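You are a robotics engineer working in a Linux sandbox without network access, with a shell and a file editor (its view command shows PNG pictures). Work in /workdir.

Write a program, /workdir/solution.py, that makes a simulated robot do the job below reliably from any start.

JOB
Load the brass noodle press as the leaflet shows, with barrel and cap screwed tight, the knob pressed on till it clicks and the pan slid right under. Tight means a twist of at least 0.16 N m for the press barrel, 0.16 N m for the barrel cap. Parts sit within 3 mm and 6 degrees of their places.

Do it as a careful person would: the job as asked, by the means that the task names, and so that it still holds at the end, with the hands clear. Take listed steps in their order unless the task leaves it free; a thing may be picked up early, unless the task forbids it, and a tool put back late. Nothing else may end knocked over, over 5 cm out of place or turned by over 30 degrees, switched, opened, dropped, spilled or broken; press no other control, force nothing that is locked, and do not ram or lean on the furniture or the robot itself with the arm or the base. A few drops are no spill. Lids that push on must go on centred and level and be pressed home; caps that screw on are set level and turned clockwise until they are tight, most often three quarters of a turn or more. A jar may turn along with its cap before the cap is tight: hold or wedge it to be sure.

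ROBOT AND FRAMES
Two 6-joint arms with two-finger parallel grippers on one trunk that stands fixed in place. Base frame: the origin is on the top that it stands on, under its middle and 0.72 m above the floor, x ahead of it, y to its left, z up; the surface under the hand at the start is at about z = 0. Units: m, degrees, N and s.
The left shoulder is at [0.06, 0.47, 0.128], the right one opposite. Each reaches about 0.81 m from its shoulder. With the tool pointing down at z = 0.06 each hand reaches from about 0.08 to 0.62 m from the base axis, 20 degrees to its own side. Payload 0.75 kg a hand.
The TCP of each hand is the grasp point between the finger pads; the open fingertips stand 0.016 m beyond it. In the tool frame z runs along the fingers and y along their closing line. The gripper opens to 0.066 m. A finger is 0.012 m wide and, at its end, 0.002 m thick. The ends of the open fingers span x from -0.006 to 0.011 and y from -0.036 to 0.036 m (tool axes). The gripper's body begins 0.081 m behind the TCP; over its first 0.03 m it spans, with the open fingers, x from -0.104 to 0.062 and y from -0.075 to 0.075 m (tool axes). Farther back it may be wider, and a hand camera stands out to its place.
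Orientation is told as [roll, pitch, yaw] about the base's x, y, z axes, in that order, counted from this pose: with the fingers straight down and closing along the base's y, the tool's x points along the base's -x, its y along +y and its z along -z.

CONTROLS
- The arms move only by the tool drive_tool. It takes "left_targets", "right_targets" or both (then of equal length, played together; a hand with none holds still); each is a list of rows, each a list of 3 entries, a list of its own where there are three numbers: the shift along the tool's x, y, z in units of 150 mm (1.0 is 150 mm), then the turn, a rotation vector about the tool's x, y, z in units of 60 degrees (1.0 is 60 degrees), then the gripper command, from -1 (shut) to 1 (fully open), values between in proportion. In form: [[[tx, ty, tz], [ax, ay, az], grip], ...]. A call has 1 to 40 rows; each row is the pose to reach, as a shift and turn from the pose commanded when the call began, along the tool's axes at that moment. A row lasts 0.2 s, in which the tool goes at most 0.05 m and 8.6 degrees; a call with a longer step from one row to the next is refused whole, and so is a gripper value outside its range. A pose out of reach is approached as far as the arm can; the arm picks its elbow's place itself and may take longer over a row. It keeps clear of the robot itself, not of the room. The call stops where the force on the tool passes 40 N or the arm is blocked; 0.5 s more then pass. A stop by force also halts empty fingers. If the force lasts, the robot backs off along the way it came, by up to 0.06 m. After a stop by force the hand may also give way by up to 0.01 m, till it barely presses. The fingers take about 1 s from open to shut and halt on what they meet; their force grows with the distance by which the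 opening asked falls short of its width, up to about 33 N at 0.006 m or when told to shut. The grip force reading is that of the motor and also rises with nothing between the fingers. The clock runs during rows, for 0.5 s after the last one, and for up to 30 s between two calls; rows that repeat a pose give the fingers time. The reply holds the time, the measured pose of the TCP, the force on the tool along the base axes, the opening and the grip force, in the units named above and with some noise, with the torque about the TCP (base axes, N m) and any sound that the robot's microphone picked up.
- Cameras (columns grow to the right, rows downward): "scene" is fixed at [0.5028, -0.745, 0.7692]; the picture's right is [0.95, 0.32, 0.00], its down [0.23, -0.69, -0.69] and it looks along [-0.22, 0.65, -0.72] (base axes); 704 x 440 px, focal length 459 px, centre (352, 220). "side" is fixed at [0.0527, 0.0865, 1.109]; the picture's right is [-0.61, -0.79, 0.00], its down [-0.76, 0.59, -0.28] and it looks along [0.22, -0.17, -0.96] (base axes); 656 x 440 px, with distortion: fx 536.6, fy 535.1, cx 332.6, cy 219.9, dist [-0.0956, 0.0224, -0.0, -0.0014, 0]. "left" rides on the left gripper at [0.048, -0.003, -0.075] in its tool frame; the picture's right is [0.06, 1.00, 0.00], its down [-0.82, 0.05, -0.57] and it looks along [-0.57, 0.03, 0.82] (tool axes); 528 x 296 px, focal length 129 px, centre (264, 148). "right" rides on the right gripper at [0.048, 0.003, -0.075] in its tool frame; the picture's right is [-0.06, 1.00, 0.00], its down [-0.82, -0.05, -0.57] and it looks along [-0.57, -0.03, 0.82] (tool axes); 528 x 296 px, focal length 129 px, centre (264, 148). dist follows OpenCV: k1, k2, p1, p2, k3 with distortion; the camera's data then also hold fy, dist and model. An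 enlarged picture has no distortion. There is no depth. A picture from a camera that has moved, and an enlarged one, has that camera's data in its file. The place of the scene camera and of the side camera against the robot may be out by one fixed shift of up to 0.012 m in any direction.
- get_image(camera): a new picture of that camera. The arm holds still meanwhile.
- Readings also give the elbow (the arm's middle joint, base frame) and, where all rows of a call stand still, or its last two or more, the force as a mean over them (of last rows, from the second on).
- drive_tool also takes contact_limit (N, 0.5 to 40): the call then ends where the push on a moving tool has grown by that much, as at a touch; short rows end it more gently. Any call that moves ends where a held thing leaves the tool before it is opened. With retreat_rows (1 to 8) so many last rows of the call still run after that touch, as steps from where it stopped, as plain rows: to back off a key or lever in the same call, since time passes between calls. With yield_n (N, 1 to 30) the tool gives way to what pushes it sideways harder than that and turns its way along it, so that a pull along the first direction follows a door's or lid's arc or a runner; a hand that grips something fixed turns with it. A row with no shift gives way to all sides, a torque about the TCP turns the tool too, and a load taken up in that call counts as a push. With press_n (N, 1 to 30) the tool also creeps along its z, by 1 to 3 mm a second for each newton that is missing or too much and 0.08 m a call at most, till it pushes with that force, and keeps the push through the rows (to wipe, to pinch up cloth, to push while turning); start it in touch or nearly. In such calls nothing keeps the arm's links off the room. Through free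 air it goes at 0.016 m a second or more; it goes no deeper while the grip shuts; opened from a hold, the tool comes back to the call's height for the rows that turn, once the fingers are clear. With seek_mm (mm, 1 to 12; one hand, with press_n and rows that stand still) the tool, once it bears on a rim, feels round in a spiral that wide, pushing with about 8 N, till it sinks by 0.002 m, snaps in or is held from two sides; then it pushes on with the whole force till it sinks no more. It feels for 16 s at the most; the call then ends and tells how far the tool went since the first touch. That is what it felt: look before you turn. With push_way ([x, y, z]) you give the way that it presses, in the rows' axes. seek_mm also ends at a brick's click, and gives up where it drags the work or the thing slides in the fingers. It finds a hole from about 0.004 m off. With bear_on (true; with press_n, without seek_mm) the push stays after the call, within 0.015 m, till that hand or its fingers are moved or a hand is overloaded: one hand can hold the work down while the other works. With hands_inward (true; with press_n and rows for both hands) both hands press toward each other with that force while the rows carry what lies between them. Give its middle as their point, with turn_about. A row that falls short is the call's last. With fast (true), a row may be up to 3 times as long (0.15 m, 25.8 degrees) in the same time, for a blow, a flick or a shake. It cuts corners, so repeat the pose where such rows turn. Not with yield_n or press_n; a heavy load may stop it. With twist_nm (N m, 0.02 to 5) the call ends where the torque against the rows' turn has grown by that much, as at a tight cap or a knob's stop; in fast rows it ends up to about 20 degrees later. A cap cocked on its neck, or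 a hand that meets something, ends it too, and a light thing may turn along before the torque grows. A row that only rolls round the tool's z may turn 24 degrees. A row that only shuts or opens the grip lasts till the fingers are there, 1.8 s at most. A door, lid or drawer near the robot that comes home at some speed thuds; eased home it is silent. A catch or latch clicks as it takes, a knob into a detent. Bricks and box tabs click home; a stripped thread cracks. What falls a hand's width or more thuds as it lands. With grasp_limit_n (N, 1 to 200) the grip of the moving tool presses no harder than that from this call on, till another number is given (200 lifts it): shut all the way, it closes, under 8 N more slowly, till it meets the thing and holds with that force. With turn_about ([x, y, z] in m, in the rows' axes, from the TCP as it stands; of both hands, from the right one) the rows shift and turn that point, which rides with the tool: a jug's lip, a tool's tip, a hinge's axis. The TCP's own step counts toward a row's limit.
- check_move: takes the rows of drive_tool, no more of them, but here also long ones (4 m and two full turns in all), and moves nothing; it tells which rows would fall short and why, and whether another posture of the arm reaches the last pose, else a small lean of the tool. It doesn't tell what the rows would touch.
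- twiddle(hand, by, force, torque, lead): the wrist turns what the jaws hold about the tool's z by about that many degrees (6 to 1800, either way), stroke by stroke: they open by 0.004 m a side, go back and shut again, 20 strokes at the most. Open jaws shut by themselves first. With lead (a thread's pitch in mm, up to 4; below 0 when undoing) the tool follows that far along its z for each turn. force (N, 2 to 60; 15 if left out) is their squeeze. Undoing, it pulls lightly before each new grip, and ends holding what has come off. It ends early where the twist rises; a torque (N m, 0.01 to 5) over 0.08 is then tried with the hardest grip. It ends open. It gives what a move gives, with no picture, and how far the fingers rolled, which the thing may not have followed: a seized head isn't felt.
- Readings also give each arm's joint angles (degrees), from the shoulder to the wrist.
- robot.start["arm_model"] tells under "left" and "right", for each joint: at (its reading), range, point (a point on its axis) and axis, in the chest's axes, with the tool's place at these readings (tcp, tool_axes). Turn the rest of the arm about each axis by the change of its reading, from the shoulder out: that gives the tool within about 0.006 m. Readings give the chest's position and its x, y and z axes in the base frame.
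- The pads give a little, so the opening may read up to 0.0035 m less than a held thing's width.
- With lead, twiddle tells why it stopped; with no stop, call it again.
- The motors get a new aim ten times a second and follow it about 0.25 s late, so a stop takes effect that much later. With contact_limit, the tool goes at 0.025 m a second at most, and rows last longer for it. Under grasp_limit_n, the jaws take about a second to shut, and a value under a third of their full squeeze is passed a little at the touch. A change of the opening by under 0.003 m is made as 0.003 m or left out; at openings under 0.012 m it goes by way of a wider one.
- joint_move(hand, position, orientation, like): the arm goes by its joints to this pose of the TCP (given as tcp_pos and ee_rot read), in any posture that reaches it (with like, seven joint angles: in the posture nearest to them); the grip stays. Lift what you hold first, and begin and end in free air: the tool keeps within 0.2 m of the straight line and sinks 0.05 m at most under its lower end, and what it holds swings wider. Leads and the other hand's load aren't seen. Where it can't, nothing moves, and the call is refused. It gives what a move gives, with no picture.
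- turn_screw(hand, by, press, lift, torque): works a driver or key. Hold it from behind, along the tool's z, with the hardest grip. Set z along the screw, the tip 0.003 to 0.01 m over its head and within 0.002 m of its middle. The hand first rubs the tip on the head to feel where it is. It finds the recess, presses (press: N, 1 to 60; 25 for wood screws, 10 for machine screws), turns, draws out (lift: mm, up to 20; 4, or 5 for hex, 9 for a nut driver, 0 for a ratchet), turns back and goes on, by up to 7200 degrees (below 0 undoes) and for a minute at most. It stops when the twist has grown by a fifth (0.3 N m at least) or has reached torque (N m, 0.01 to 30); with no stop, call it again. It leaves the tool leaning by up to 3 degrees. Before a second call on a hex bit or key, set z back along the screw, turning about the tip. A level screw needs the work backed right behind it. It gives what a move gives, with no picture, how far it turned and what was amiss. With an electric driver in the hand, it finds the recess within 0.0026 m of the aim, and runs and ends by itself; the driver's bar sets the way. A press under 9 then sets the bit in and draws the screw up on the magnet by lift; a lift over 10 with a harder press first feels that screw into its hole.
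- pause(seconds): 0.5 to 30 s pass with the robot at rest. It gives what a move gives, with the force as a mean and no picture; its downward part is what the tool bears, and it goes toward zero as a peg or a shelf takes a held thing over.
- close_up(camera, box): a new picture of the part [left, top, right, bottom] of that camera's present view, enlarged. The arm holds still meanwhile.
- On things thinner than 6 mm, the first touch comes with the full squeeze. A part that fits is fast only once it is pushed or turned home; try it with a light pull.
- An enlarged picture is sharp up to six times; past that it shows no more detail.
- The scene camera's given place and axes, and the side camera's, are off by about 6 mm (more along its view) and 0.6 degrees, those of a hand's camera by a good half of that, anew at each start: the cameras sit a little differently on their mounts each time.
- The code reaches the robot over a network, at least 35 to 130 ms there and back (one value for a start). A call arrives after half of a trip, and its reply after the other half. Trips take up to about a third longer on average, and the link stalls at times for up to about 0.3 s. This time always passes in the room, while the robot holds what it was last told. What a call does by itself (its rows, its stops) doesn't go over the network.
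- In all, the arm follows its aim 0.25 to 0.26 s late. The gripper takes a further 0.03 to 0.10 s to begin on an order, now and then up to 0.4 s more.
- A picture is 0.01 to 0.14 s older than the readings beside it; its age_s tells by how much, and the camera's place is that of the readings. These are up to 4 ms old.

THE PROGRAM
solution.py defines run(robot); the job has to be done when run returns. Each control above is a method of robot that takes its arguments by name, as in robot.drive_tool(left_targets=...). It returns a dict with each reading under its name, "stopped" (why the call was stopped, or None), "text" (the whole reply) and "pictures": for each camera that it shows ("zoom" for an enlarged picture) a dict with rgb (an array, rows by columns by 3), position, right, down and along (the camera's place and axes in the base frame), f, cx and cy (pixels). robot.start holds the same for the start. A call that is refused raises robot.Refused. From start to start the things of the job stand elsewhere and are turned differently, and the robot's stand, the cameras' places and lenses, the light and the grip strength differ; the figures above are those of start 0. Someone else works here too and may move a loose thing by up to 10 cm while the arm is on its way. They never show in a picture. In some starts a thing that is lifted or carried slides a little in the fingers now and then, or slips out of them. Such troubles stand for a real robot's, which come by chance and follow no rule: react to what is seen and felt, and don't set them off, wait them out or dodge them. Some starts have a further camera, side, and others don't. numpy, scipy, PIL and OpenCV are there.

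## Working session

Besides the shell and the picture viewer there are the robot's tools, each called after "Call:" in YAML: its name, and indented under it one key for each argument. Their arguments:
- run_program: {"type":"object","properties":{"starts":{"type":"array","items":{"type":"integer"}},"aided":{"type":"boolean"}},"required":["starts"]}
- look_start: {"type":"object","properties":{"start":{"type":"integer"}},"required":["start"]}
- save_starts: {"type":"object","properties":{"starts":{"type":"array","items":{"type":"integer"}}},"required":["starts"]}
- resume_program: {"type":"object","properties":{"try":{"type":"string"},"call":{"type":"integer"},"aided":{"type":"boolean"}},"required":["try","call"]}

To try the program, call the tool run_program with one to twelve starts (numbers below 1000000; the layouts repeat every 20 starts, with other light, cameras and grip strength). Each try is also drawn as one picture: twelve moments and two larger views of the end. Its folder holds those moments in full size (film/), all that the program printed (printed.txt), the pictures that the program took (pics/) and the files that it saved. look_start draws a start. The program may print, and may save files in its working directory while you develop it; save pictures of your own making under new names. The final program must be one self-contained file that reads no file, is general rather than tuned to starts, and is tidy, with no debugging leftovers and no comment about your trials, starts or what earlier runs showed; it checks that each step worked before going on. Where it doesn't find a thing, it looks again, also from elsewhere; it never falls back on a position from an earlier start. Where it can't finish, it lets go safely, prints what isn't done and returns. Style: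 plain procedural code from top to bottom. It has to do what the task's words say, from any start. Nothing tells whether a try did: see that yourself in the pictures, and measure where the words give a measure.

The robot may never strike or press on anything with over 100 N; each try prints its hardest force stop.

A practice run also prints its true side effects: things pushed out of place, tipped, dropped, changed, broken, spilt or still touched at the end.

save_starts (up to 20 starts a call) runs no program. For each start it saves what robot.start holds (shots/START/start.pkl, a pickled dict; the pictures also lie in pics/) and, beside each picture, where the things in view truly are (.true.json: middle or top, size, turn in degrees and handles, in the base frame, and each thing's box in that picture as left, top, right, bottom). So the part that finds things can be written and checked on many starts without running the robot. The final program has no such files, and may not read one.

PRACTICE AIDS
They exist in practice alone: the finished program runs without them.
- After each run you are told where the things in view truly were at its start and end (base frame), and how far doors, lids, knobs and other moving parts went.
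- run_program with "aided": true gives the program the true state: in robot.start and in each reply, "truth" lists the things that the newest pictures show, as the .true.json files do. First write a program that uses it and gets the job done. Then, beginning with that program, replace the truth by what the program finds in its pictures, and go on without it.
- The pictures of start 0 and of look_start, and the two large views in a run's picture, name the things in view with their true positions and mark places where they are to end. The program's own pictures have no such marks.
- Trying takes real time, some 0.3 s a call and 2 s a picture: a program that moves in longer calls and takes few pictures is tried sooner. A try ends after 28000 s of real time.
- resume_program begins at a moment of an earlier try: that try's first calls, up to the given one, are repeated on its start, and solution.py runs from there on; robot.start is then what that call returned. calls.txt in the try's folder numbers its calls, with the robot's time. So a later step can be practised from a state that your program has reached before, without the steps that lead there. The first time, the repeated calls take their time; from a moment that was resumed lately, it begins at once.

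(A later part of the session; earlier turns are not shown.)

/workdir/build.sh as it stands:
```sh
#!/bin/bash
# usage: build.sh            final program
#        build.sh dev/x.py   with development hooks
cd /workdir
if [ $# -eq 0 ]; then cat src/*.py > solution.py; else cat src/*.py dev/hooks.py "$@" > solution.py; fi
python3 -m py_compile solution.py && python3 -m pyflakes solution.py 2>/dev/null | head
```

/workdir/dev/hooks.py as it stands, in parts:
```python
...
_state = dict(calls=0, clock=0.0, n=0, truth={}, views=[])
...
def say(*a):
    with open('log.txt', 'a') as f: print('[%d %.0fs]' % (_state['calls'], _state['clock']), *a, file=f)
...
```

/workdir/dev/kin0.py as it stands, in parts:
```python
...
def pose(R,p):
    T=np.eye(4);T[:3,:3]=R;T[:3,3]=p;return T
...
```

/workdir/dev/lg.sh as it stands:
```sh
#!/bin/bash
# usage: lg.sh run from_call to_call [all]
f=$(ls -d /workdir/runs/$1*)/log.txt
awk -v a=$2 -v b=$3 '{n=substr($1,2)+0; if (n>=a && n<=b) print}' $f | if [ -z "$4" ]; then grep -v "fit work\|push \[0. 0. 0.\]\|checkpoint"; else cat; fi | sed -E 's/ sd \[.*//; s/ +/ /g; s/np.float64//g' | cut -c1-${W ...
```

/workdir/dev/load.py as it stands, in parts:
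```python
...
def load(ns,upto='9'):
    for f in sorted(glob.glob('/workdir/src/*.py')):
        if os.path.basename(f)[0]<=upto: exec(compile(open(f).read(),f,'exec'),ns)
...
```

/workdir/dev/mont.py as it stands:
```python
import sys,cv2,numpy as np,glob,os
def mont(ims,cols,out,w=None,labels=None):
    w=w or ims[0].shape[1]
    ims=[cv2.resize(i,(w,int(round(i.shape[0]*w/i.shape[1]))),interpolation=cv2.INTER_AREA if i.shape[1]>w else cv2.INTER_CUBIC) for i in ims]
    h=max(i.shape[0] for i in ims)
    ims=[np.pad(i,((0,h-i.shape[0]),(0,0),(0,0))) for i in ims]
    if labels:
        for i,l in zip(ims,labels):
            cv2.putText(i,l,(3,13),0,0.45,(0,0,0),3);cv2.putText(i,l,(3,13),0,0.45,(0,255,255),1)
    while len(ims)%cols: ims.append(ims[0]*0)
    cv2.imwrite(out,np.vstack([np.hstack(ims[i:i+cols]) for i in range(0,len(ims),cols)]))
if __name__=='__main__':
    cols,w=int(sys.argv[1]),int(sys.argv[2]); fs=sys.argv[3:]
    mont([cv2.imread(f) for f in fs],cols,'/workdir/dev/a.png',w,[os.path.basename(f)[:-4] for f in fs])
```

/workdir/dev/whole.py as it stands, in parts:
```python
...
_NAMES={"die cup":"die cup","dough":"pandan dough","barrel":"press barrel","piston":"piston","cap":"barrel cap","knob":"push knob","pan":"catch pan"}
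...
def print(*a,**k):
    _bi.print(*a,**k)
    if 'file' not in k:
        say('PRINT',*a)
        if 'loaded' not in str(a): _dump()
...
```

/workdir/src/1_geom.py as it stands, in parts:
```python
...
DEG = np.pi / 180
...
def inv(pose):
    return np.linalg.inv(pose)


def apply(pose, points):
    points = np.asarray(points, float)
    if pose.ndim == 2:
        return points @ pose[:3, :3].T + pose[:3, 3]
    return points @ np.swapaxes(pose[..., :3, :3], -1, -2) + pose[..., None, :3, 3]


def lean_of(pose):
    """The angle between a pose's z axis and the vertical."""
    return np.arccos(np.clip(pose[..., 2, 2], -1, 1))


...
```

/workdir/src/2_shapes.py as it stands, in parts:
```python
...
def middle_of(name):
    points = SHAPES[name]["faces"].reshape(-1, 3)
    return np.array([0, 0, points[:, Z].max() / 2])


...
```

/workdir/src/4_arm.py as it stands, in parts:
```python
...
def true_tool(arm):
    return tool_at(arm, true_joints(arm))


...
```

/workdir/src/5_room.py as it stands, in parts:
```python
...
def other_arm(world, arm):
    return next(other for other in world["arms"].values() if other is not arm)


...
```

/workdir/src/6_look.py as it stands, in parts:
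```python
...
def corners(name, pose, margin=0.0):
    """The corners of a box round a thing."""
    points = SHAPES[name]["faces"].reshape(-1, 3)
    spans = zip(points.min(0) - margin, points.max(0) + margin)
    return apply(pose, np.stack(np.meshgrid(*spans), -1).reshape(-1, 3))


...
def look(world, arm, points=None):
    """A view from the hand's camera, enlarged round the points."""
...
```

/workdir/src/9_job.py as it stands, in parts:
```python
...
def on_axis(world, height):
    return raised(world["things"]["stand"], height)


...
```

```bash
cd /workdir && python3 dev/mont.py 3 660 runs/050_start73/ov_00[4-6]* runs/050_start73/ov_00[89]* runs/050_start73/ov_010* && grep -h "creep" runs/050_start*/log.txt | wc -l; for r in runs/046_start6[4578] runs/050_start* runs/037_start4[39] runs/037_start50; do echo == $r; awk '/===== die cup/{f=1} /DONE die cup/{f=0} f' $r/log.txt | grep "GRASP\|creep" | tail -3 | sed -E 's/ +/ /g' | cut -c1-170; done
```

```text
352
== runs/046_start64
[71 97s] GRASP die cup right opening 36.7 est [-252.28 159.51 7.14] truth ([0.128, 0.111, 0.009], 0, -25.0) tilt 22
[80 107s] creep [-0.79 -0.27 5.17] -> [-0.43 0.6 -0.03] rot [-0.22 0.03 0.09] in 2 elbow 81
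[92 114s] creep [-0.43 0.46 15.23] -> [0.59 0.65 2.17] rot [ 0.35 -0.15 -0.24] in 9 elbow 83
== runs/046_start65
[71 97s] GRASP die cup right opening 36.5 est [-186.47 58.86 8. ] truth ([0.142, 0.06, 0.009], 0, 175.0) tilt 7
[80 106s] creep [-0.57 -0.14 6.41] -> [-0.43 -0.2 -0.09] rot [0.06 0.15 0.1 ] in 2 elbow 60
[93 114s] creep [-0.34 -0.27 14.75] -> [0.52 0.68 1.64] rot [ 0.56 -0.02 -0.21] in 10 elbow 62
== runs/046_start67
[71 91s] GRASP die cup right opening 36.0 est [-182.6 -99.47 8.48] truth ([0.148, -0.151, 0.009], 0, -125.0) tilt 0
[81 100s] creep [0.22 0.9 6.03] -> [-0.64 -0.24 0.33] rot [-0.16 0.07 -0.01] in 3 elbow 64
[93 108s] creep [-0.81 -0.4 14.68] -> [0.19 0.62 1.98] rot [ 0.25 -0.28 0.1 ] in 9 elbow 66
== runs/046_start68
[71 98s] GRASP die cup left opening 36.5 est [-220.47 295.89 8.59] truth ([0.063, 0.248, 0.009], 0, 101.0) tilt 15
[82 108s] creep [ 0.76 -1.18 9.42] -> [0.79 0.36 0.03] rot [-0.25 -0.11 -0.1 ] in 4 elbow 62
[93 115s] creep [ 0.57 0.75 15.96] -> [-0.06 -0.27 2.86] rot [-0.49 0.31 0.3 ] in 8 elbow 64
== runs/050_start60
[71 107s] GRASP die cup left opening 36.2 est [-263. -58.23 10.77] truth ([0.117, -0.005, 0.009], 0, 63.0) tilt 8
[81 117s] creep [-1.82 -0.03 6.47] -> [ 0.31 0.6 -0.14] rot [ 0.57 -0.48 -0.17] in 3 elbow 64
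[95 127s] creep [ 0.39 1.04 14.83] -> [ 0.19 -0.36 2.04] rot [ 0.02 -0.43 0.05] in 11 elbow 66
== runs/050_start61
[400 484s] GRASP die cup left opening 36.0 est [ -7.12 200.58 9.19] truth ([0.175, 0.152, 0.009], 0, 159.0) tilt 7
[410 493s] creep [-1.26 0.11 7.55] -> [ 0.49 0.07 -0.43] rot [0.09 0.03 0.13] in 3 elbow 61
[423 502s] creep [ 0.37 0.44 14.35] -> [ 0.58 -0.84 1.96] rot [ 0.04 0.17 -0.01] in 10 elbow 63
== runs/050_start63
[151 181s] GRASP die cup left opening 37.0 est [ -1.81 4.06 104.7 ] truth ([0.329, 0.102, 0.101], 22, -165.0) tilt 6
[162 190s] creep [-0.2 -0.51 6.22] -> [-0.4 0.01 -0.06] rot [-0.24 -0.13 -0.01] in 4 elbow 99
[175 199s] creep [-0.31 0.44 15.66] -> [ 0.44 -1.14 1.46] rot [-0.26 0.72 0.24] in 10 elbow 101
== runs/050_start72
[70 110s] GRASP die cup left opening 36.7 est [-156.83 183.81 8.02] truth ([0.171, 0.182, 0.009], 0, -61.0) tilt 8
[80 121s] creep [-1.27 -1.38 7.84] -> [ 0.21 1.02 -0.25] rot [ 0.61 -0.04 -0.06] in 3 elbow 60
[92 130s] creep [-0.02 1.65 15.08] -> [ 0.18 -0.88 3.25] rot [-0.93 -0.62 0.01] in 9 elbow 62
== runs/050_start73
[223 244s] GRASP die cup right opening 36.8 est [-227.65 53.2 8.44] truth ([0.151, 0.002, 0.009], 0, -139.0) tilt 7
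[233 253s] creep [-0.8 0.5 7.55] -> [-0.22 0.41 -0.66] rot [-0.07 -0.35 0.13] in 3 elbow 64
[244 261s] creep [ 0.04 0.72 13.63] -> [ 0.75 -0. 2.12] rot [-0.35 -0.54 -0.04] in 8 elbow 66
== runs/050_start74
[71 110s] GRASP die cup right opening 36.4 est [-106.38 66.65 8.74] truth ([0.274, 0.018, 0.009], 0, 177.0) tilt 7
[81 121s] creep [-0.21 -2.16 3.85] -> [-0.03 -0.21 -0.47] rot [ 0.17 -0.18 0.02] in 3 elbow 65
[98 134s] creep [-0.07 -0.34 14.83] -> [0.6 0.25 2.27] rot [ 0.95 -0.78 -0.08] in 14 elbow 68
== runs/037_start43
[74 96s] GRASP die cup left opening 36.0 est [111.94 -18.29 8.55] truth ([0.442, 0.082, 0.009], 0, -133.0) tilt 0
[84 105s] creep [ 1.26 -0.31 9.47] -> [-0.37 1.11 -0.51] rot [-0.08 -0.15 0.04] in 3 elbow 80
[96 113s] creep [-0.1 0.94 14.17] -> [-0.21 -0.39 2.38] rot [-0.61 0.24 -0.02] in 9 elbow 81
== runs/037_start49
[71 95s] GRASP die cup right opening 36.3 est [-206.55 -58.62 8.35] truth ([0.124, -0.11, 0.009], 0, 120.0) tilt 0
[80 103s] creep [0.27 1.09 7.74] -> [-0.04 0.54 -0.29] rot [-0.03 -0.14 0.11] in 2 elbow 64
[93 112s] creep [-0.27 0.24 14.47] -> [0.3 0.83 1.83] rot [ 0.5 -0.36 -0.29] in 10 elbow 67
== runs/037_start50
[70 96s] GRASP die cup left opening 37.0 est [-11.35 357.45 9.47] truth ([0.322, 0.358, 0.009], 0, -110.0) tilt 8
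[79 105s] creep [ 0.21 -0.19 7.35] -> [ 0.09 0.28 -0.23] rot [-0.18 -0.04 0.14] in 2 elbow 60
[93 115s] creep [-0.6 1.72 15.69] -> [-0.15 0.06 3.25] rot [ 0.58 0.64 -0.28] in 11 elbow 62
```

View /workdir/dev/a.png

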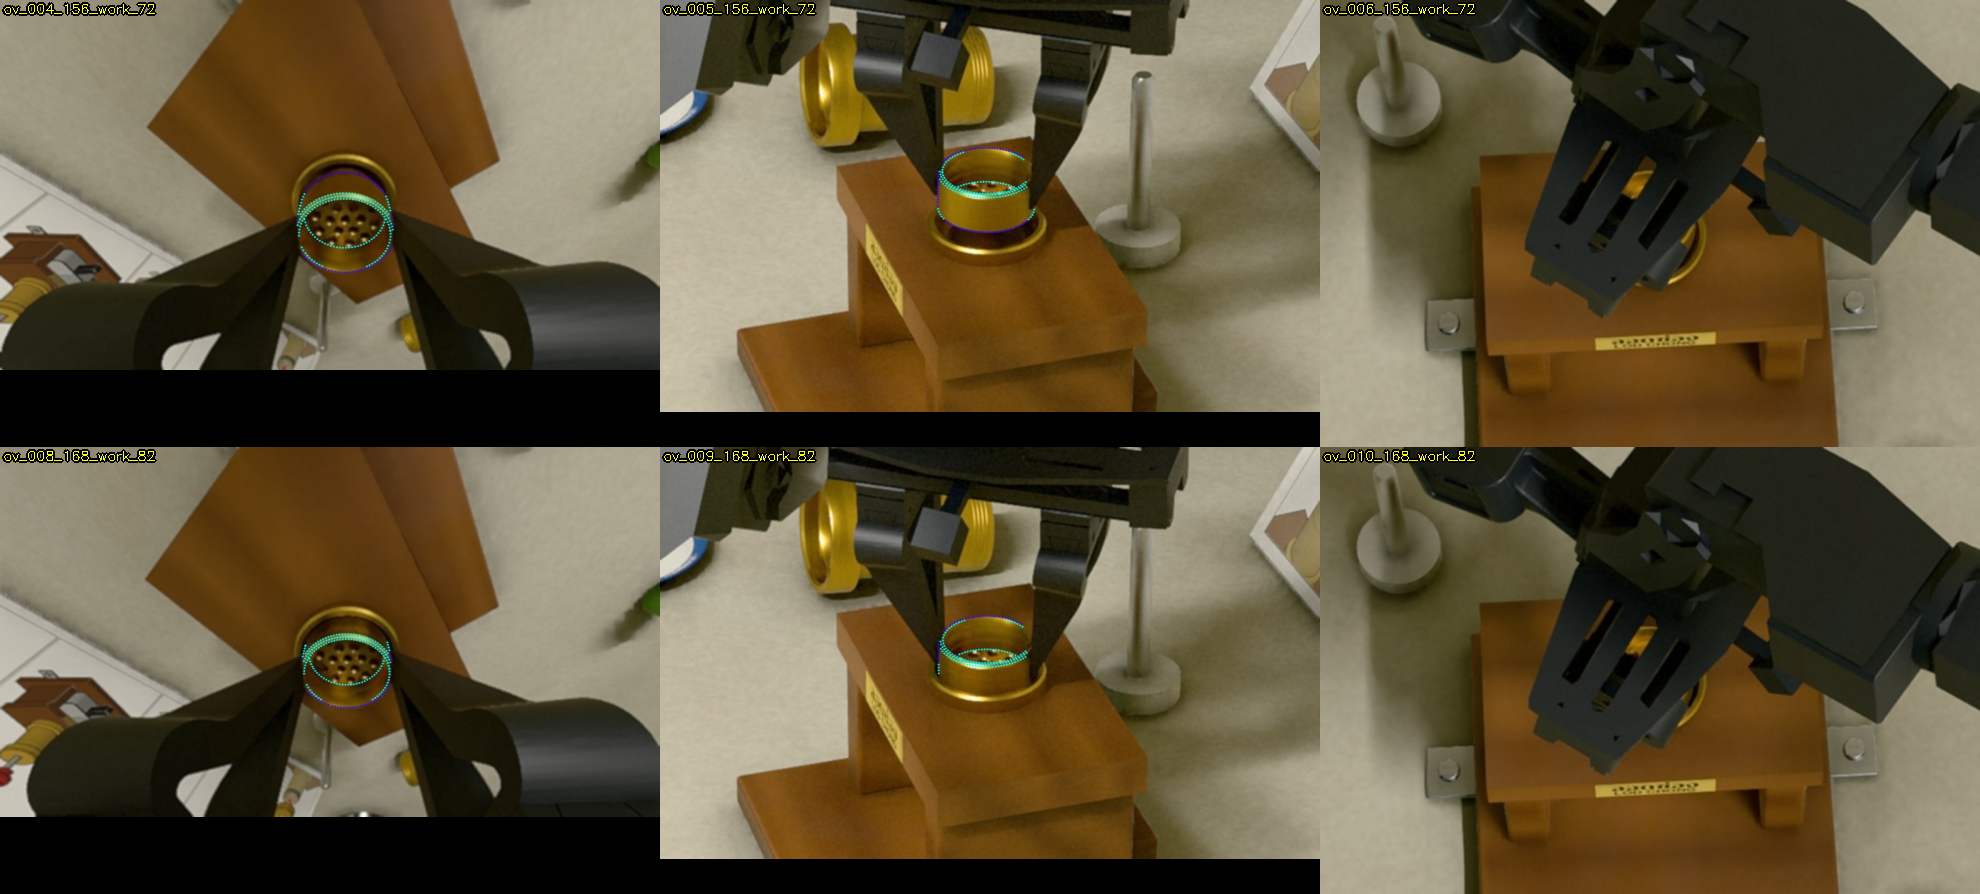

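```bash
cd /workdir && for r in 050_start63 050_start72; do echo == $r; awk '/===== knob/{f=1} /DONE knob/{f=0} f' runs/$r/log.txt | sed -E 's/ sd \[.*//; s/ +/ /g; s/np.float64//g' | cut -c1-170 | head -64; done; cat dev/t14.py
```

```text
== 050_start63
[659 651s] ===== knob cpu 93
[659 651s] PLAN knob left 21 14.999999999999998 None 1.2s
[661 657s] fit knob 0.94 n130 moved [ 0.79 -2.54 0.24] [-0.12 -0. -0.33]
[661 657s] fit knob 0.94 n130 moved [0.33 0.51 0.24] [-0.12 -0. -0.26]
[663 659s] fit knob 0.94 n237 moved [-0.52 0. 1.62] [-0.58 0. 1.03]
[667 662s] creep [ 0.9 0.69 11.58] -> [-0.39 0.14 0.47] rot [ 0.48 -0.12 -0.94] in 4 elbow 67
[668 662s] fit knob 0.96 n248 moved [-0.37 -0.05 -0.19] [-0.34 0.11 1.49]
[673 666s] creep [-0.06 0.06 21.72] -> [-0.87 0.72 -1.55] rot [ 0.89 -0.15 -2.74] in 5 elbow 69
[674 666s] fit knob 0.91 n247 moved [ 0.22 -0.15 0.7 ] [-0.24 0.1 1.25]
[679 670s] creep [-1.11 0.78 5.75] -> [ 0.46 -0.23 -0.88] rot [ 0.8 -0.72 -4.13] in 5 elbow 69
[680 672s] GRASP knob left opening 40.5 est [-205.41 -198.76 17.95] truth ([0.126, -0.097, 0.016], 0, 167.0) tilt 15
[682 674s] fit work 0.85 n223 moved [ 0.24 -1.33 2.79] [-0.11 0.02 -0.03]
[684 678s] fit work 0.81 n143 moved [-0.01 0.64 0.35] [-0.07 0.01 0.03]
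[685 678s] fit work 0.85 n28 moved [0.62 0.06 0.26] [ 0.03 0.18 -0.01]
[686 678s] fit work 0.66 n50 moved [-0.57 -0.25 -0.18] [ 0.09 -0.11 0.05]
[686 678s] fit work 0.85 n125 moved [ 0.44 0.25 -1.58] [-0.05 0.05 0. ]
[690 683s] creep [1.28 0.76 7.98] -> [-0.27 0.27 -0.62] rot [-0.19 0.01 0.18] in 3 elbow 72
[691 683s] fit work 0.83 n124 moved [-0.02 0.61 0.16] [-0.13 0.02 -0.02]
[692 683s] fit work 0.76 n42 moved [0.62 0.03 0.21] [ 0.09 0.15 -0.02]
[693 683s] fit work 0.62 n49 moved [-0.7 -0.23 -0.2 ] [ 0.08 -0.13 0.07]
[693 683s] fit work 0.87 n118 moved [-0.06 0.23 0.42] [0.13 0.19 0. ]
[704 693s] creep [-0.39 0.59 14.38] -> [-0.55 -0.69 1.6 ] rot [-0.93 -0.43 -0.09] in 11 elbow 76
[705 693s] fit work 0.82 n116 moved [0.24 0.75 0.13] [-0.14 0.07 0.01]
[706 693s] fit work 0.74 n43 moved [ 0.63 -0.02 0.23] [ 0.09 0.16 -0.02]
[707 693s] fit work 0.62 n49 moved [-0.75 -0.23 -0.22] [ 0.08 -0.15 0.08]
[707 693s] fit work 0.87 n111 moved [ 0.34 0.13 -0.21] [0.25 0.21 0.05]
[709 699s] fit work 0.75 n122 moved [ 0.49 -1.01 -0.29] [ 0.11 0.14 -0.02]
[714 703s] fit work 0.78 n106 moved [ 0.61 -1.02 -0.39] [0.22 0.11 0.02]
[718 708s] push [ 0 0 -14] read [0.6, 0.1, 9.7] None z 248.6
[719 709s] push [ 0 0 -18] read [2.7, -1.7, 15.3] None z 248.0
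[720 710s] push [ 0 0 -22] read [0.0, 0.7, 19.0] None z 247.3
[721 711s] push [ 0 0 -26] read [1.6, 0.7, 18.6] None z 236.9
[721 711s] PRINT Setback: the knob did not click.
[722 712s] push [0. 0. 0.] read [0.5, -2.0, -0.3] None z 237.0
[723 713s] push [0. 0. 0.] read [-1.9, -1.9, -1.6] None z 184.5
[731 729s] fit work 0.60 n232 moved [-1.26 1.76 1.84] [-7.16 -1.41 -0.06]
[736 735s] creep [-0.63 1.27 20.8 ] -> [ 0.58 -2.83 10.25] rot [-1.17 -0.7 0.19] in 4 elbow 60
[759 768s] SURVEY {'knob': ([203.0, -68.0, 21.0], 90)} stand [330.24 97.67]
[759 768s] PLAN knob right 27 59.99999999999999 None 0.9s
[761 778s] fit knob 0.95 n137 moved [-0.44 1.75 -0.37] [-0.22 -0.03 1.2 ]
[761 778s] fit knob 0.95 n137 moved [-0.22 -0.01 -0.38] [-0.22 -0.03 1.2 ]
[763 781s] fit knob 0.94 n295 moved [-0.04 -1.13 -0.02] [-0.5 -0.04 0.25]
[768 785s] creep [-2.06 0.65 19.32] -> [ 0.87 0.25 -0.1 ] rot [ 0.45 -0.27 -0.21] in 5 elbow 64
[769 785s] fit knob 0.93 n311 moved [-0.1 0.01 -0.02] [-0.18 -0.05 0.08]
[775 790s] creep [ 1. 0.24 33.13] -> [0.33 0.37 0.58] rot [ 0.4 0.15 -0.27] in 6 elbow 66
[776 790s] fit knob 0.76 n327 moved [-0.18 -0.16 -0.62] [-0.06 0.03 0.02]
[780 794s] creep [0.51 0.52 9.23] -> [-0.78 -0.55 -0.52] rot [ 0.42 0.49 -0.32] in 4 elbow 67
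[781 796s] GRASP knob right opening 40.3 est [-127.54 -166.3 19.89] truth ([0.202, -0.067, 0.021], 90, -174.0) tilt 31
[783 797s] fit work 0.84 n253 moved [-0.02 -0.53 1.24] [-0.43 -0.17 -0.01]
[785 803s] fit work 0.60 n60 moved [ 0.82 -0.37 0.51] [ 0.04 -0.02 0. ]
[786 803s] fit work 0.72 n163 moved [0.19 0.49 1.23] [0.05 0.17 0.08]
[787 803s] fit work 0.83 n209 moved [ 0.39 -0.08 -1.21] [0.04 0.14 0.06]
[787 803s] fit work 0.75 n418 moved [-0.01 0.12 0.24] [ 1.85 0.77 -0.6 ]
[790 807s] creep [ 1.03 -0.92 4.81] -> [ 0.17 0.92 -0.42] rot [ 0.09 0.49 -0.03] in 2 elbow 72
[791 807s] fit work 0.60 n61 moved [ 0.33 -0.43 0.93] [0.04 0.06 0. ]
[792 807s] fit work 0.74 n150 moved [0.02 0.37 1.16] [0.07 0.11 0.09]
[793 807s] fit work 0.86 n192 moved [ 0.41 0.03 -1.51] [0.02 0.15 0.05]
[793 807s] fit work 0.85 n366 moved [-0.48 -0.28 1.06] [ 0.31 -0.86 0.12]
[801 815s] creep [ 0.54 0.82 14.59] -> [ 0.06 -1.49 -1.42] rot [-0.33 -0.13 -0.47] in 8 elbow 74
[802 815s] fit work 0.68 n49 moved [ 0.16 -0.23 0.67] [-0.06 0.05 -0. ]
[803 815s] fit work 0.78 n137 moved [0.01 0.34 1.11] [0.07 0.1 0.08]
[804 815s] fit work 0.86 n219 moved [ 0.59 0.08 -1.54] [0.01 0.2 0.07]
[804 815s] fit work 0.82 n339 moved [ 0.1 0.35 -0.23] [-0.36 -0.58 0.29]
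[806 820s] fit work 0.58 n106 moved [0.85 0.22 0.01] [ 0.21 0.34 -0.09]
== 050_start72
[565 570s] ===== knob cpu 86
[565 570s] PLAN knob left 25 45.0 None 0.8s
[567 576s] fit knob 0.94 n129 moved [-3.59 1.61 -1.1 ] [-0.31 0.03 1.87]
[567 576s] fit knob 0.93 n130 moved [ 0.23 -2.17 -1.09] [-0.32 0.04 1.71]
[569 578s] fit knob 0.95 n222 moved [-1.14 0.67 0.94] [-0.83 0.21 1.38]
[573 581s] creep [ 1.34 -1.83 15.74] -> [ 0.14 1.31 -1.55] rot [ 2.14 0.57 -1.09] in 4 elbow 53
[574 581s] fit knob 0.94 n249 moved [-0.07 0.24 0.24] [-0.24 -0.23 3.22]
[580 586s] creep [ 0.32 0.98 19.35] -> [ 0.28 1.16 -4.12] rot [ 2.45 0.54 -4.48] in 6 elbow 54
[581 586s] fit knob 0.91 n278 moved [ 0.31 -0.17 0.24] [-0.21 -0.16 -3.38]
[586 591s] creep [-0. 1.25 3.63] -> [-0.06 -0.31 -1.09] rot [ 1.8 0.8 -0.9] in 5 elbow 55
[587 592s] GRASP knob left opening 40.4 est [-169.28 -226.77 15.12] truth ([0.165, -0.229, 0.016], 0, 148.0) tilt 45
[589 594s] fit work 0.91 n232 moved [ 0.33 -1.85 0.65] [-0.31 -0.27 -0.12]
[591 599s] fit work 0.82 n102 moved [-0.99 -0.03 0.95] [-0.02 0.2 0.09]
[592 599s] fit work 0.80 n106 moved [-0.72 0.38 1.01] [ 0.05 -0.07 0.02]
[593 599s] fit work 0.65 n110 moved [-0.08 -0.51 -0.59] [ 0.12 -0.08 0.22]
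[593 599s] fit work 0.68 n137 moved [-0.09 0.3 -1.69] [0.92 0.72 0.11]
[599 605s] creep [-0.62 -0.15 3.63] -> [ 0.81 0.65 -0.31] rot [ 0.1 -0.37 0.23] in 5 elbow 85
[600 605s] fit work 0.84 n103 moved [-1.04 -0.13 0.98] [-0.01 0.14 0.15]
[601 605s] fit work 0.80 n84 moved [-0.67 0.37 0.97] [ 0.05 -0.04 0.02]
[602 605s] fit work 0.67 n107 moved [ 0.14 -0.48 -0.59] [ 0.11 -0.03 0.18]
[602 605s] fit work 0.60 n157 moved [ 1.34 -1.84 -0.56] [ 1.83 0.94 -0.04]
[614 616s] creep [ 1.79 -0.39 13.47] -> [ 0.07 -0.9 0.37] rot [ 1.43 0.43 -0.17] in 12 elbow 88
[615 616s] fit work 0.85 n94 moved [-1.01 -0.18 0.63] [0. 0.11 0.15]
[616 616s] fit work 0.80 n57 moved [-0.27 0.02 0.49] [0.05 0.06 0.02]
[617 616s] fit work 0.64 n103 moved [ 0.32 -0.33 -0.38] [0.08 0.04 0.13]
[617 616s] fit work 0.74 n117 moved [-1.86 3.41 1.52] [2.17 1.35 0.13]
[619 621s] fit work 0.75 n116 moved [ 0.81 -0.34 -1.14] [0.1 0.13 0.02]
[622 624s] fit work 0.69 n109 moved [ 1.08 -1.09 -0.77] [0.23 0.02 0.02]
[629 631s] push [ 0 0 -14] read [0.8, -2.8, 14.4] None z 250.0
[630 632s] push [ 0 0 -18] read [-4.2, 4.6, 18.5] None z 246.6
[631 633s] push [ 0 0 -22] read [-1.5, 2.5, 6.1] None z 211.2
[631 633s] PRINT Setback: the knob did not click.
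[632 635s] push [0. 0. 0.] read [0.4, -0.7, -0.7] None z 211.0
[633 636s] push [0. 0. 0.] read [3.5, 0.3, 1.9] None z 185.2
[641 652s] fit work 0.10 n246 moved [-1.05 -1.89 -2.44] [-1.35 0.45 -0.13]
[641 652s] fit work 0.73 n234 moved [0.66 1.87 3.59] [-36.4 20.65 0.87]
[648 660s] creep [-1.37 -0.15 19.15] -> [ 0.29 -1.07 6.57] rot [-0.32 -0.27 -0.06] in 6 elbow 60
[671 691s] SURVEY {'knob': ([136.0, -83.0, 19.0], 67)} stand [330.35 1.33]
[671 691s] PLAN knob right 24 37.5 None 0.8s
[673 699s] fit knob 0.64 n150 moved [ 0.24 2.53 -1.72] [ 0.51 -0.24 2.08]
[673 699s] fit knob 0.63 n150 moved [ 0.75 0.13 -1.68] [ 0.51 -0.24 2.18]
[675 701s] fit knob 0.75 n255 moved [-1.4 -2.51 0.13] [ 0.76 -0.36 -0.8 ]
[680 706s] creep [ 2.93 2.75 16.31] -> [-0.44 -0.01 0.41] rot [-1.58 1.2 0.54] in 5 elbow 74
[681 706s] fit knob 0.80 n270 moved [ 0.29 0.28 -0.22] [ 1.29 -0.64 0.03]
[688 712s] creep [-0.61 -0.08 35.01] -> [-0.02 -1.18 -1.52] rot [-3.02 1.58 0.67] in 7 elbow 77
[689 712s] fit knob 0.81 n263 moved [-0.04 0.29 0.53] [ 1.2 -0.55 0.18]
[693 715s] creep [ 0.17 -1.29 5.49] -> [ 0.57 0.04 -0.65] rot [-3.65 1.93 0.38] in 4 elbow 77
[694 717s] GRASP knob right opening 40.5 est [-196.4 -82.27 18.3 ] truth ([0.134, -0.083, 0.019], 63, 107.0) tilt 30
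[696 719s] fit work 0.70 n221 moved [-0.01 0.68 1.08] [ 0.7 -0.29 0.61]
[698 723s] fit work 0.78 n118 moved [ 1.02 -0.99 1.01] [-0.1 0.15 -0.24]
[699 723s] fit work 0.73 n119 moved [-0.75 0.43 1.08] [ 0.04 -0.04 0.02]
[700 723s] fit work 0.65 n182 moved [0.64 0.14 0.4 ] [-0.04 0.25 -0.06]
[700 723s] fit work 0.78 n347 moved [-0.92 0.14 0.66] [-0.84 0.21 0.03]
[705 729s] creep [-1.1 0.1 4.6] -> [ 0.26 0.36 -1.7 ] rot [-0.1 -0.03 0.25] in 4 elbow 70
[706 729s] fit work 0.80 n119 moved [ 1. -0.89 0.93] [-0.11 0.09 -0.22]
[707 729s] fit work 0.74 n111 moved [-0.71 0.4 1.02] [ 0.04 -0.06 0.03]
[708 729s] fit work 0.63 n165 moved [0.62 0.08 0.36] [-0.02 0.24 -0.05]
[708 729s] fit work 0.78 n337 moved [-0.09 -0.36 0.15] [ 0.08 -0.23 -0.04]
[716 737s] creep [ 0.24 -0.07 12.93] -> [ 0.22 0.42 -0.25] rot [ 0.23 -0.38 -0.01] in 8 elbow 73
[717 737s] fit work 0.77 n122 moved [ 0.84 -0.87 0.8 ] [-0.12 0.12 -0.25]
[718 737s] fit work 0.75 n104 moved [-0.77 0.41 1.08] [ 0.05 -0.05 0.02]
[719 737s] fit work 0.61 n157 moved [0.65 0.08 0.24] [-0.02 0.25 -0.05]
[719 737s] fit work 0.76 n325 moved [-0.04 0.02 -0.07] [-0.47 0.3 -0.06]
[721 742s] fit work 0.62 n113 moved [1.94 0.35 0.51] [ 0.15 0.57 -0.06]
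from data2 import *
import data
for run,calls in (('050_start72',(619,622,721,724)),('050_start63',(709,711,712,714,806,808,809,811))):
    d='/workdir/runs/'+run
    w,n,start=pickle.load(open(d+'/ck_cap.pkl','rb')); P=pictures_of(d); w['things'].pop('knob')
    for a in w['arms'].values(): a['read']=joints_for(a,parking(a))-a['offsets']
    print([k for k in P if n<k])
    stand=w['things']['stand']; print('rod tip',(inv(stand)@rod_tip(w))[:3,3]*1000)
    for c in [k for k in P if n<k]:
        v=view_from(w,start,P[c]); 
        if v['tag'] not in SIDE: continue
        v['covers']=v['covers'][-1:]
        if not 0.05<norm(v['pose'][:3,3]-apply(stand,[0,0,.2]))<0.22: continue
        f=fit([v],press_so_far(w),stand,[0.002]*3+[0.006]*3,0.003,[],stand@shift(0,0,.2))
        v['pose']=stand@inv(f['pose'])@v['pose']; v['covers']=[]
        g=max((fit([v],SHAPES['knob'],on_axis(w,h),[.004]*3+[.1]*3,0.004,[]) for h in (.215,.222,.23,.238,.246)),key=lambda f:f['score'])
        Q=inv(stand)@g['pose']
        print(run,c,v['tag'],'press %.2f knob %.2f n%d'%(f['score'],g['score'],g['count']),Q[:3,3]*1000,to_vector(Q)[3:5]/DEG,'cam',apply(inv(stand),v['pose'][:3,3])*1000)
```

```bash
cd /workdir && cat >> dev/whole.py <<'EOF'
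_vow=views_of_work; _last_views=[None]
def views_of_work(world,arm,*a,**k):
    v=_vow(world,arm,*a,**k); _last_views[0]=v; return v
_aim=aim
def aim(world,arm,pose):
    r=_aim(world,arm,pose); name=arm['held'][0]; S=world['things']['stand']
    P=inv(S)@pose@inv(r@arm['held'][1])@true_tool(arm)@arm['held'][1]
    P=inv(S)@_last_views[0][0]['error']@true_tool(arm)@arm['held'][1]
    t=_state['truth'].get(_NAMES[name]); s=_state['truth'].get('press stand') or next(v for k,v in _state['truth'].items() if 'stand' in k)
    m=middle_of(name) if name!='pan' else [-0.024,0,0.02]
    c=np.array(t['centre'])-np.r_[s['centre'][0]+0.0115,s['centre'][1],0]
    say('AIM',name,'views',len(_last_views[0]),'est',apply(P,m)*1000,'%.1f'%(lean_of(P)/DEG),'true',c*1000,t.get('tilt'),'rod',_state['truth'].get('piston',{}).get('centre') if name in('knob','cap') else '')
    return r
EOF
python3 - <<'EOF'
import json
t=json.load(open('/workdir/shots/0/pics/000_scene.true.json')) if False else None
import glob
f=glob.glob('/workdir/shots/0/**/*.true.json',recursive=True)[0]; print(f); print(open(f).read()[:1500])
EOF
grep -h checkpoint runs/050_start63/log.txt runs/050_start72/log.txt; cat runs/050_start63/printed.txt
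```

```text
/workdir/shots/0/pics/000_side.true.json
{"time_s": 0.0, "things": [{"name": "die cup", "centre": [0.118, -0.005, 0.009], "size": [0.038, 0.038, 0.017], "yaw": 62.0, "tilt": 0, "foot_top_z": [0.0, 0.017], "box": [338, 302, 357, 322]}, {"name": "pandan dough", "centre": [0.218, 0.289, 0.023], "size": [0.03, 0.03, 0.045], "yaw": 11.0, "tilt": 0, "foot_top_z": [0.0, 0.045], "box": [188, 353, 208, 369]}, {"name": "piston", "centre": [0.164, -0.271, 0.044], "size": [0.038, 0.038, 0.088], "yaw": 170.0, "tilt": 0, "foot_top_z": [0.0, 0.088], "box": [422, 206, 441, 228]}, {"name": "catch pan", "centre": [0.469, -0.33, 0.02], "size": [0.086, 0.148, 0.04], "yaw": 157.0, "tilt": 0, "foot_top_z": [0.0, 0.04], "box": [334, 73, 402, 111]}, {"name": "press barrel", "centre": [0.478, 0.2, 0.026], "size": [0.057, 0.057, 0.08], "yaw": 30.0, "tilt": 95, "foot_top_z": [-0.006, 0.058], "box": [142, 216, 171, 246]}, {"name": "barrel cap", "centre": [0.316, -0.121, 0.009], "size": [0.056, 0.056, 0.017], "yaw": -36.0, "tilt": 0, "foot_top_z": [0.0, 0.017], "box": [320, 194, 346, 220]}, {"name": "push knob", "centre": [0.478, -0.156, 0.016], "size": [0.042, 0.042, 0.031], "yaw": -50.0, "tilt": 0, "foot_top_z": [0.0, 0.031], "box": [291, 130, 310, 149]}, {"name": "flat dough saucer", "centre": [0.29, 0.35, 0.003], "size": [0.084, 0.084, 0.006], "yaw": -90.0, "tilt": 0, "foot_top_z": [0.0, 0.006], "box": [132, 334, 178, 358]}, {"name": "leaflet", "centre": [0.681, 0.077, 0.133], "size": [0.42, 0.193, 0.265], "yaw": -86.0, "tilt": 0, "foot_top
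[32 44s] checkpoint bearings
[52 63s] checkpoint survey
[183 204s] checkpoint die cup
[232 249s] checkpoint dough
[417 426s] checkpoint barrel
[475 474s] checkpoint piston
[659 651s] checkpoint cap
[824 845s] checkpoint knob
[921 932s] checkpoint pan
[32 46s] checkpoint bearings
[52 65s] checkpoint survey
[100 134s] checkpoint die cup
[148 179s] checkpoint dough
[328 353s] checkpoint barrel
[385 400s] checkpoint piston
[565 570s] checkpoint cap
[741 769s] checkpoint knob
[852 868s] checkpoint pan
Setback: the die cup does not seem to sit in its place.
Setback: the knob did not click.
The press is loaded.
```

```bash
cd /workdir && python3 - <<'EOF'
import json,glob
for s in (0,3,12):
  for f in glob.glob('/workdir/shots/%d/**/*scene.true.json'%s,recursive=True):
    for t in json.load(open(f))['things']:
        if 'stand' in t['name'] or 'knob' in t['name']: print(s,t)
EOF
cat > dev/r.py <<'EOF'
_RESUME='/workdir/runs/050_start63/ck_cap.pkl'
STEPS=STEPS[:6]
_TAG=2
def hold_rod(world,arm):
    _hr(world,arm)
    k=other_arm(world,arm)
    for a in (arm,k):
        look(world,a,corners('knob',on_axis(world,0.215),0.04))
        say('TRUTH',_state['truth']['push knob'],_state['truth']['piston'])
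    raise KeyboardInterrupt
EOF
sed -i '1i _hr=hold_rod' dev/r.py; ./build.sh dev/dbg.py dev/whole.py dev/r.py
```

```text
0 {'name': 'push knob', 'centre': [0.478, -0.156, 0.016], 'size': [0.042, 0.042, 0.031], 'yaw': -50.0, 'tilt': 0, 'foot_top_z': [0.0, 0.031], 'box': [426, 254, 447, 276]}
3 {'name': 'push knob', 'centre': [0.125, -0.097, 0.016], 'size': [0.042, 0.042, 0.031], 'yaw': 167.0, 'tilt': 0, 'foot_top_z': [0.0, 0.031], 'box': [278, 208, 297, 227]}
12 {'name': 'push knob', 'centre': [0.165, -0.229, 0.016], 'size': [0.042, 0.042, 0.031], 'yaw': 149.0, 'tilt': 0, 'foot_top_z': [0.0, 0.031], 'box': [489, 194, 515, 220]}
```

```bash
cd /workdir && python3 - <<'EOF'
p='/workdir/dev/whole.py'; s=open(p).read()
a=s.index("    t=_state['truth'].get(_NAMES[name]); s=")
s=s[:a]+'''    t=_state['truth'].get(_NAMES[name]); ax=np.array([round((S[0,3]-0.03)/0.05)*0.05+0.03,round(S[1,3]/0.05)*0.05,0])
    m=middle_of(name) if name!='pan' else [-0.024,0,0.02]
    c=np.array(t['centre'])-ax if t else np.zeros(3)
    say('AIM',name,'views',len(_last_views[0]),'est',apply(P,m)*1000,'%.1f'%(lean_of(P)/DEG),'true',c*1000,t and t.get('tilt'),'rod',(np.array(_state['truth']['piston']['centre'])-ax)*1000 if name in('knob','cap') else '')
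    return r
'''
s=s.replace("    P=inv(S)@pose@inv(r@arm['held'][1])@true_tool(arm)@arm['held'][1]\n","")
open(p,'w').write(s)
EOF
sed -i 's/raise KeyboardInterrupt/raise SystemExit/' dev/r.py; ./build.sh dev/dbg.py dev/whole.py dev/r.py
```

```text
(no output)
```

Call:
resume_program:
  try: "050_start63"
  call: 659
  aided: true

```text
start 63: the program ran to its end; ended at 710 s after 60 calls; force stops 0; side effects: lod piston is still touched; lod cap is still touched; lod knob is still touched; picture: runs/051_start63/film.png
truly, at the start (base frame, m): die cup middle [0.442, 0.081, 0.009], turned -133.0 degrees; pandan dough middle [0.412, 0.388, 0.023], turned 63.0 degrees; piston middle [0.196, -0.21, 0.044], turned -25.0 degrees; catch pan middle [0.347, -0.259, 0.02], turned -134.0 degrees; press barrel middle [0.333, 0.259, 0.026], turned 15.0 degrees; barrel cap middle [0.321, -0.034, 0.009], turned -140.0 degrees; push knob middle [0.125, -0.097, 0.016], turned 167.0 degrees; leaflet middle [0.634, 0.059, 0.133], turned -90.0 degrees; flat dough saucer middle [0.24, 0.4, 0.003], turned -90.0 degrees
truly, at the end (base frame, m): die cup middle [0.331, 0.1, 0.099], turned -152.0 degrees; pandan dough middle [0.331, 0.1, 0.113], turned 22.0 degrees; piston middle [0.33, 0.101, 0.178], turned -3.0 degrees; catch pan middle [0.347, -0.259, 0.02], turned -134.0 degrees; press barrel middle [0.33, 0.1, 0.13], turned 149.0 degrees; barrel cap middle [0.33, 0.1, 0.169], turned 102.0 degrees; push knob middle [0.326, 0.104, 0.237], turned -161.0 degrees; leaflet middle [0.634, 0.059, 0.133], turned -90.0 degrees; flat dough saucer middle [0.24, 0.4, 0.003], turned -90.0 degrees
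```

```bash
cd /workdir; W=260 dev/lg.sh 051_start63 680 800 all; ls runs/051_start63 | tail -42 | tr '\n' ' '
```

```text
[680 672s] GRASP knob left opening 40.5 est [-205.47 -198.68 17.88] truth ([0.125, -0.097, 0.016], 0, 168.0) tilt 16
[682 674s] fit work 0.88 n223 moved [ 0.28 -1.32 1.11] [-0.02 -0.3 -0.1 ]
[684 678s] fit work 0.83 n143 moved [0.24 1.15 0.45] [-0.12 0. -0.02]
[685 678s] fit work 0.78 n29 moved [0.61 0.15 0.22] [ 0.02 0.17 -0.01]
[686 678s] fit work 0.69 n53 moved [-0.61 -0.28 -0.19] [ 0.1 -0.12 0.06]
[686 678s] fit work 0.91 n119 moved [ 0.89 0.58 -1.54] [0.11 0.15 0.04]
[686 678s] AIM knob views 3 est [ 2.03 0.15 259.77] 0.7 true [ 1. 1. 261.] 1 rod [ -1. 0. 182.]
[690 683s] creep [0.63 0.08 7.44] -> [ 0.03 0.41 -0.26] rot [-0.23 -0.14 0.16] in 3 elbow 72
[691 683s] fit work 0.85 n122 moved [0.14 0.95 0.3 ] [-0.18 0.07 0.04]
[692 683s] fit work 0.75 n40 moved [0.63 0.02 0.24] [ 0.1 0.16 -0.01]
[693 683s] fit work 0.64 n52 moved [-0.77 -0.26 -0.22] [ 0.09 -0.15 0.09]
[693 683s] fit work 0.89 n112 moved [-0.49 -0.12 0.37] [0.05 0.09 0.03]
[693 683s] AIM knob views 3 est [ -1.92 2.11 249.21] 0.2 true [ -3. 3. 251.] 0 rod [ -1. 0. 182.]
[704 694s] creep [-0.38 0.51 14.65] -> [-0.61 -0.16 0.68] rot [-0.93 -0.56 0.09] in 11 elbow 76
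[705 694s] fit work 0.80 n114 moved [0.38 0.76 0.28] [-0.17 0.06 -0.01]
[706 694s] fit work 0.77 n41 moved [ 0.64 -0.05 0.26] [ 0.11 0.17 -0.01]
[707 694s] fit work 0.63 n52 moved [-0.72 -0.25 -0.21] [ 0.09 -0.15 0.08]
[707 694s] fit work 0.90 n104 moved [ 0.48 -0.07 0.27] [ 0.17 0.11 -0.01]
[707 694s] AIM knob views 3 est [ -2.03 1.82 235.51] 0.9 true [ -3. 3. 237.] 1 rod [ -1. 0. 177.]
[709 701s] fit work 0.79 n120 moved [ 0.81 -1.05 0.04] [ 0.06 0.07 -0.12]
[714 705s] fit work 0.77 n111 moved [ 0.84 -1. -0.3 ] [ 0.17 0.09 -0.15]
[718 710s] TRUTH {'name': 'push knob', 'centre': [0.326, 0.104, 0.237], 'size': [0.042, 0.042, 0.031], 'yaw': -161.0, 'tilt': 1, 'foot_top_z': [0.221, 0.253]} {'name': 'piston', 'centre': [0.33, 0.101, 0.178], 'size': [0.038, 0.038, 0.088], 'yaw': -3.0, 'tilt'
[719 710s] TRUTH {'name': 'push knob', 'centre': [0.326, 0.104, 0.237], 'size': [0.042, 0.042, 0.031], 'yaw': -161.0, 'tilt': 1, 'foot_top_z': [0.221, 0.253]} {'name': 'piston', 'centre': [0.33, 0.101, 0.178], 'size': [0.038, 0.038, 0.088], 'yaw': -3.0, 'tilt'
calls.txt film film.png log.txt ov_001_knob.jpg ov_002_knob.jpg ov_003_knob.jpg ov_004_knob.jpg ov_005_knob.jpg ov_006_work.jpg ov_007_work.jpg ov_008_work.jpg ov_009_work.jpg ov_010_work.jpg ov_011_work.jpg ov_012_work.jpg ov_013_work.jpg ov_014_work.jpg ov_015_work.jpg ov_016_work.jpg ov_017_work.jpg ov_018_work.jpg ov_019_work.jpg ov_020_work.jpg ov_021_work.jpg ov_022_work.jpg ov_023_work.jpg ov_024_work.jpg ov_025_work.jpg ov_026_work.jpg pics printed.txt solution.py 
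```

```bash
cd /workdir && python3 dev/mont.py 3 660 runs/051_start63/ov_01[3-8]* runs/051_start63/ov_02[456]* ; grep -h "DONE knob\|DONE pan" runs/050_start*/log.txt
```

```text
[772 815s] DONE knob truth ([0.38, 0.05, 0.23], 0, -78.0)
[909 925s] DONE pan truth ([0.352, 0.051, 0.034], 0, -90.0)
[970 1006s] DONE knob truth ([0.181, -0.05, 0.23], 0, 60.0)
[1125 1129s] DONE pan truth ([0.152, -0.052, 0.034], 0, -90.0)
[824 845s] DONE knob truth ([0.33, 0.1, 0.23], 0, 114.0)
[921 932s] DONE pan truth ([0.302, 0.1, 0.034], 0, -90.0)
[741 769s] DONE knob truth ([0.33, 0.0, 0.23], 0, 82.0)
[852 868s] DONE pan truth ([0.302, 0.001, 0.034], 0, -90.0)
[953 954s] DONE knob truth ([0.38, -0.05, 0.23], 0, -52.0)
[1070 1057s] DONE pan truth ([0.352, -0.05, 0.034], 0, -90.0)
[686 696s] DONE knob truth ([0.38, -0.049, 0.23], 0, 11.0)
[830 814s] DONE pan truth ([0.352, -0.049, 0.034], 0, -90.0)
```

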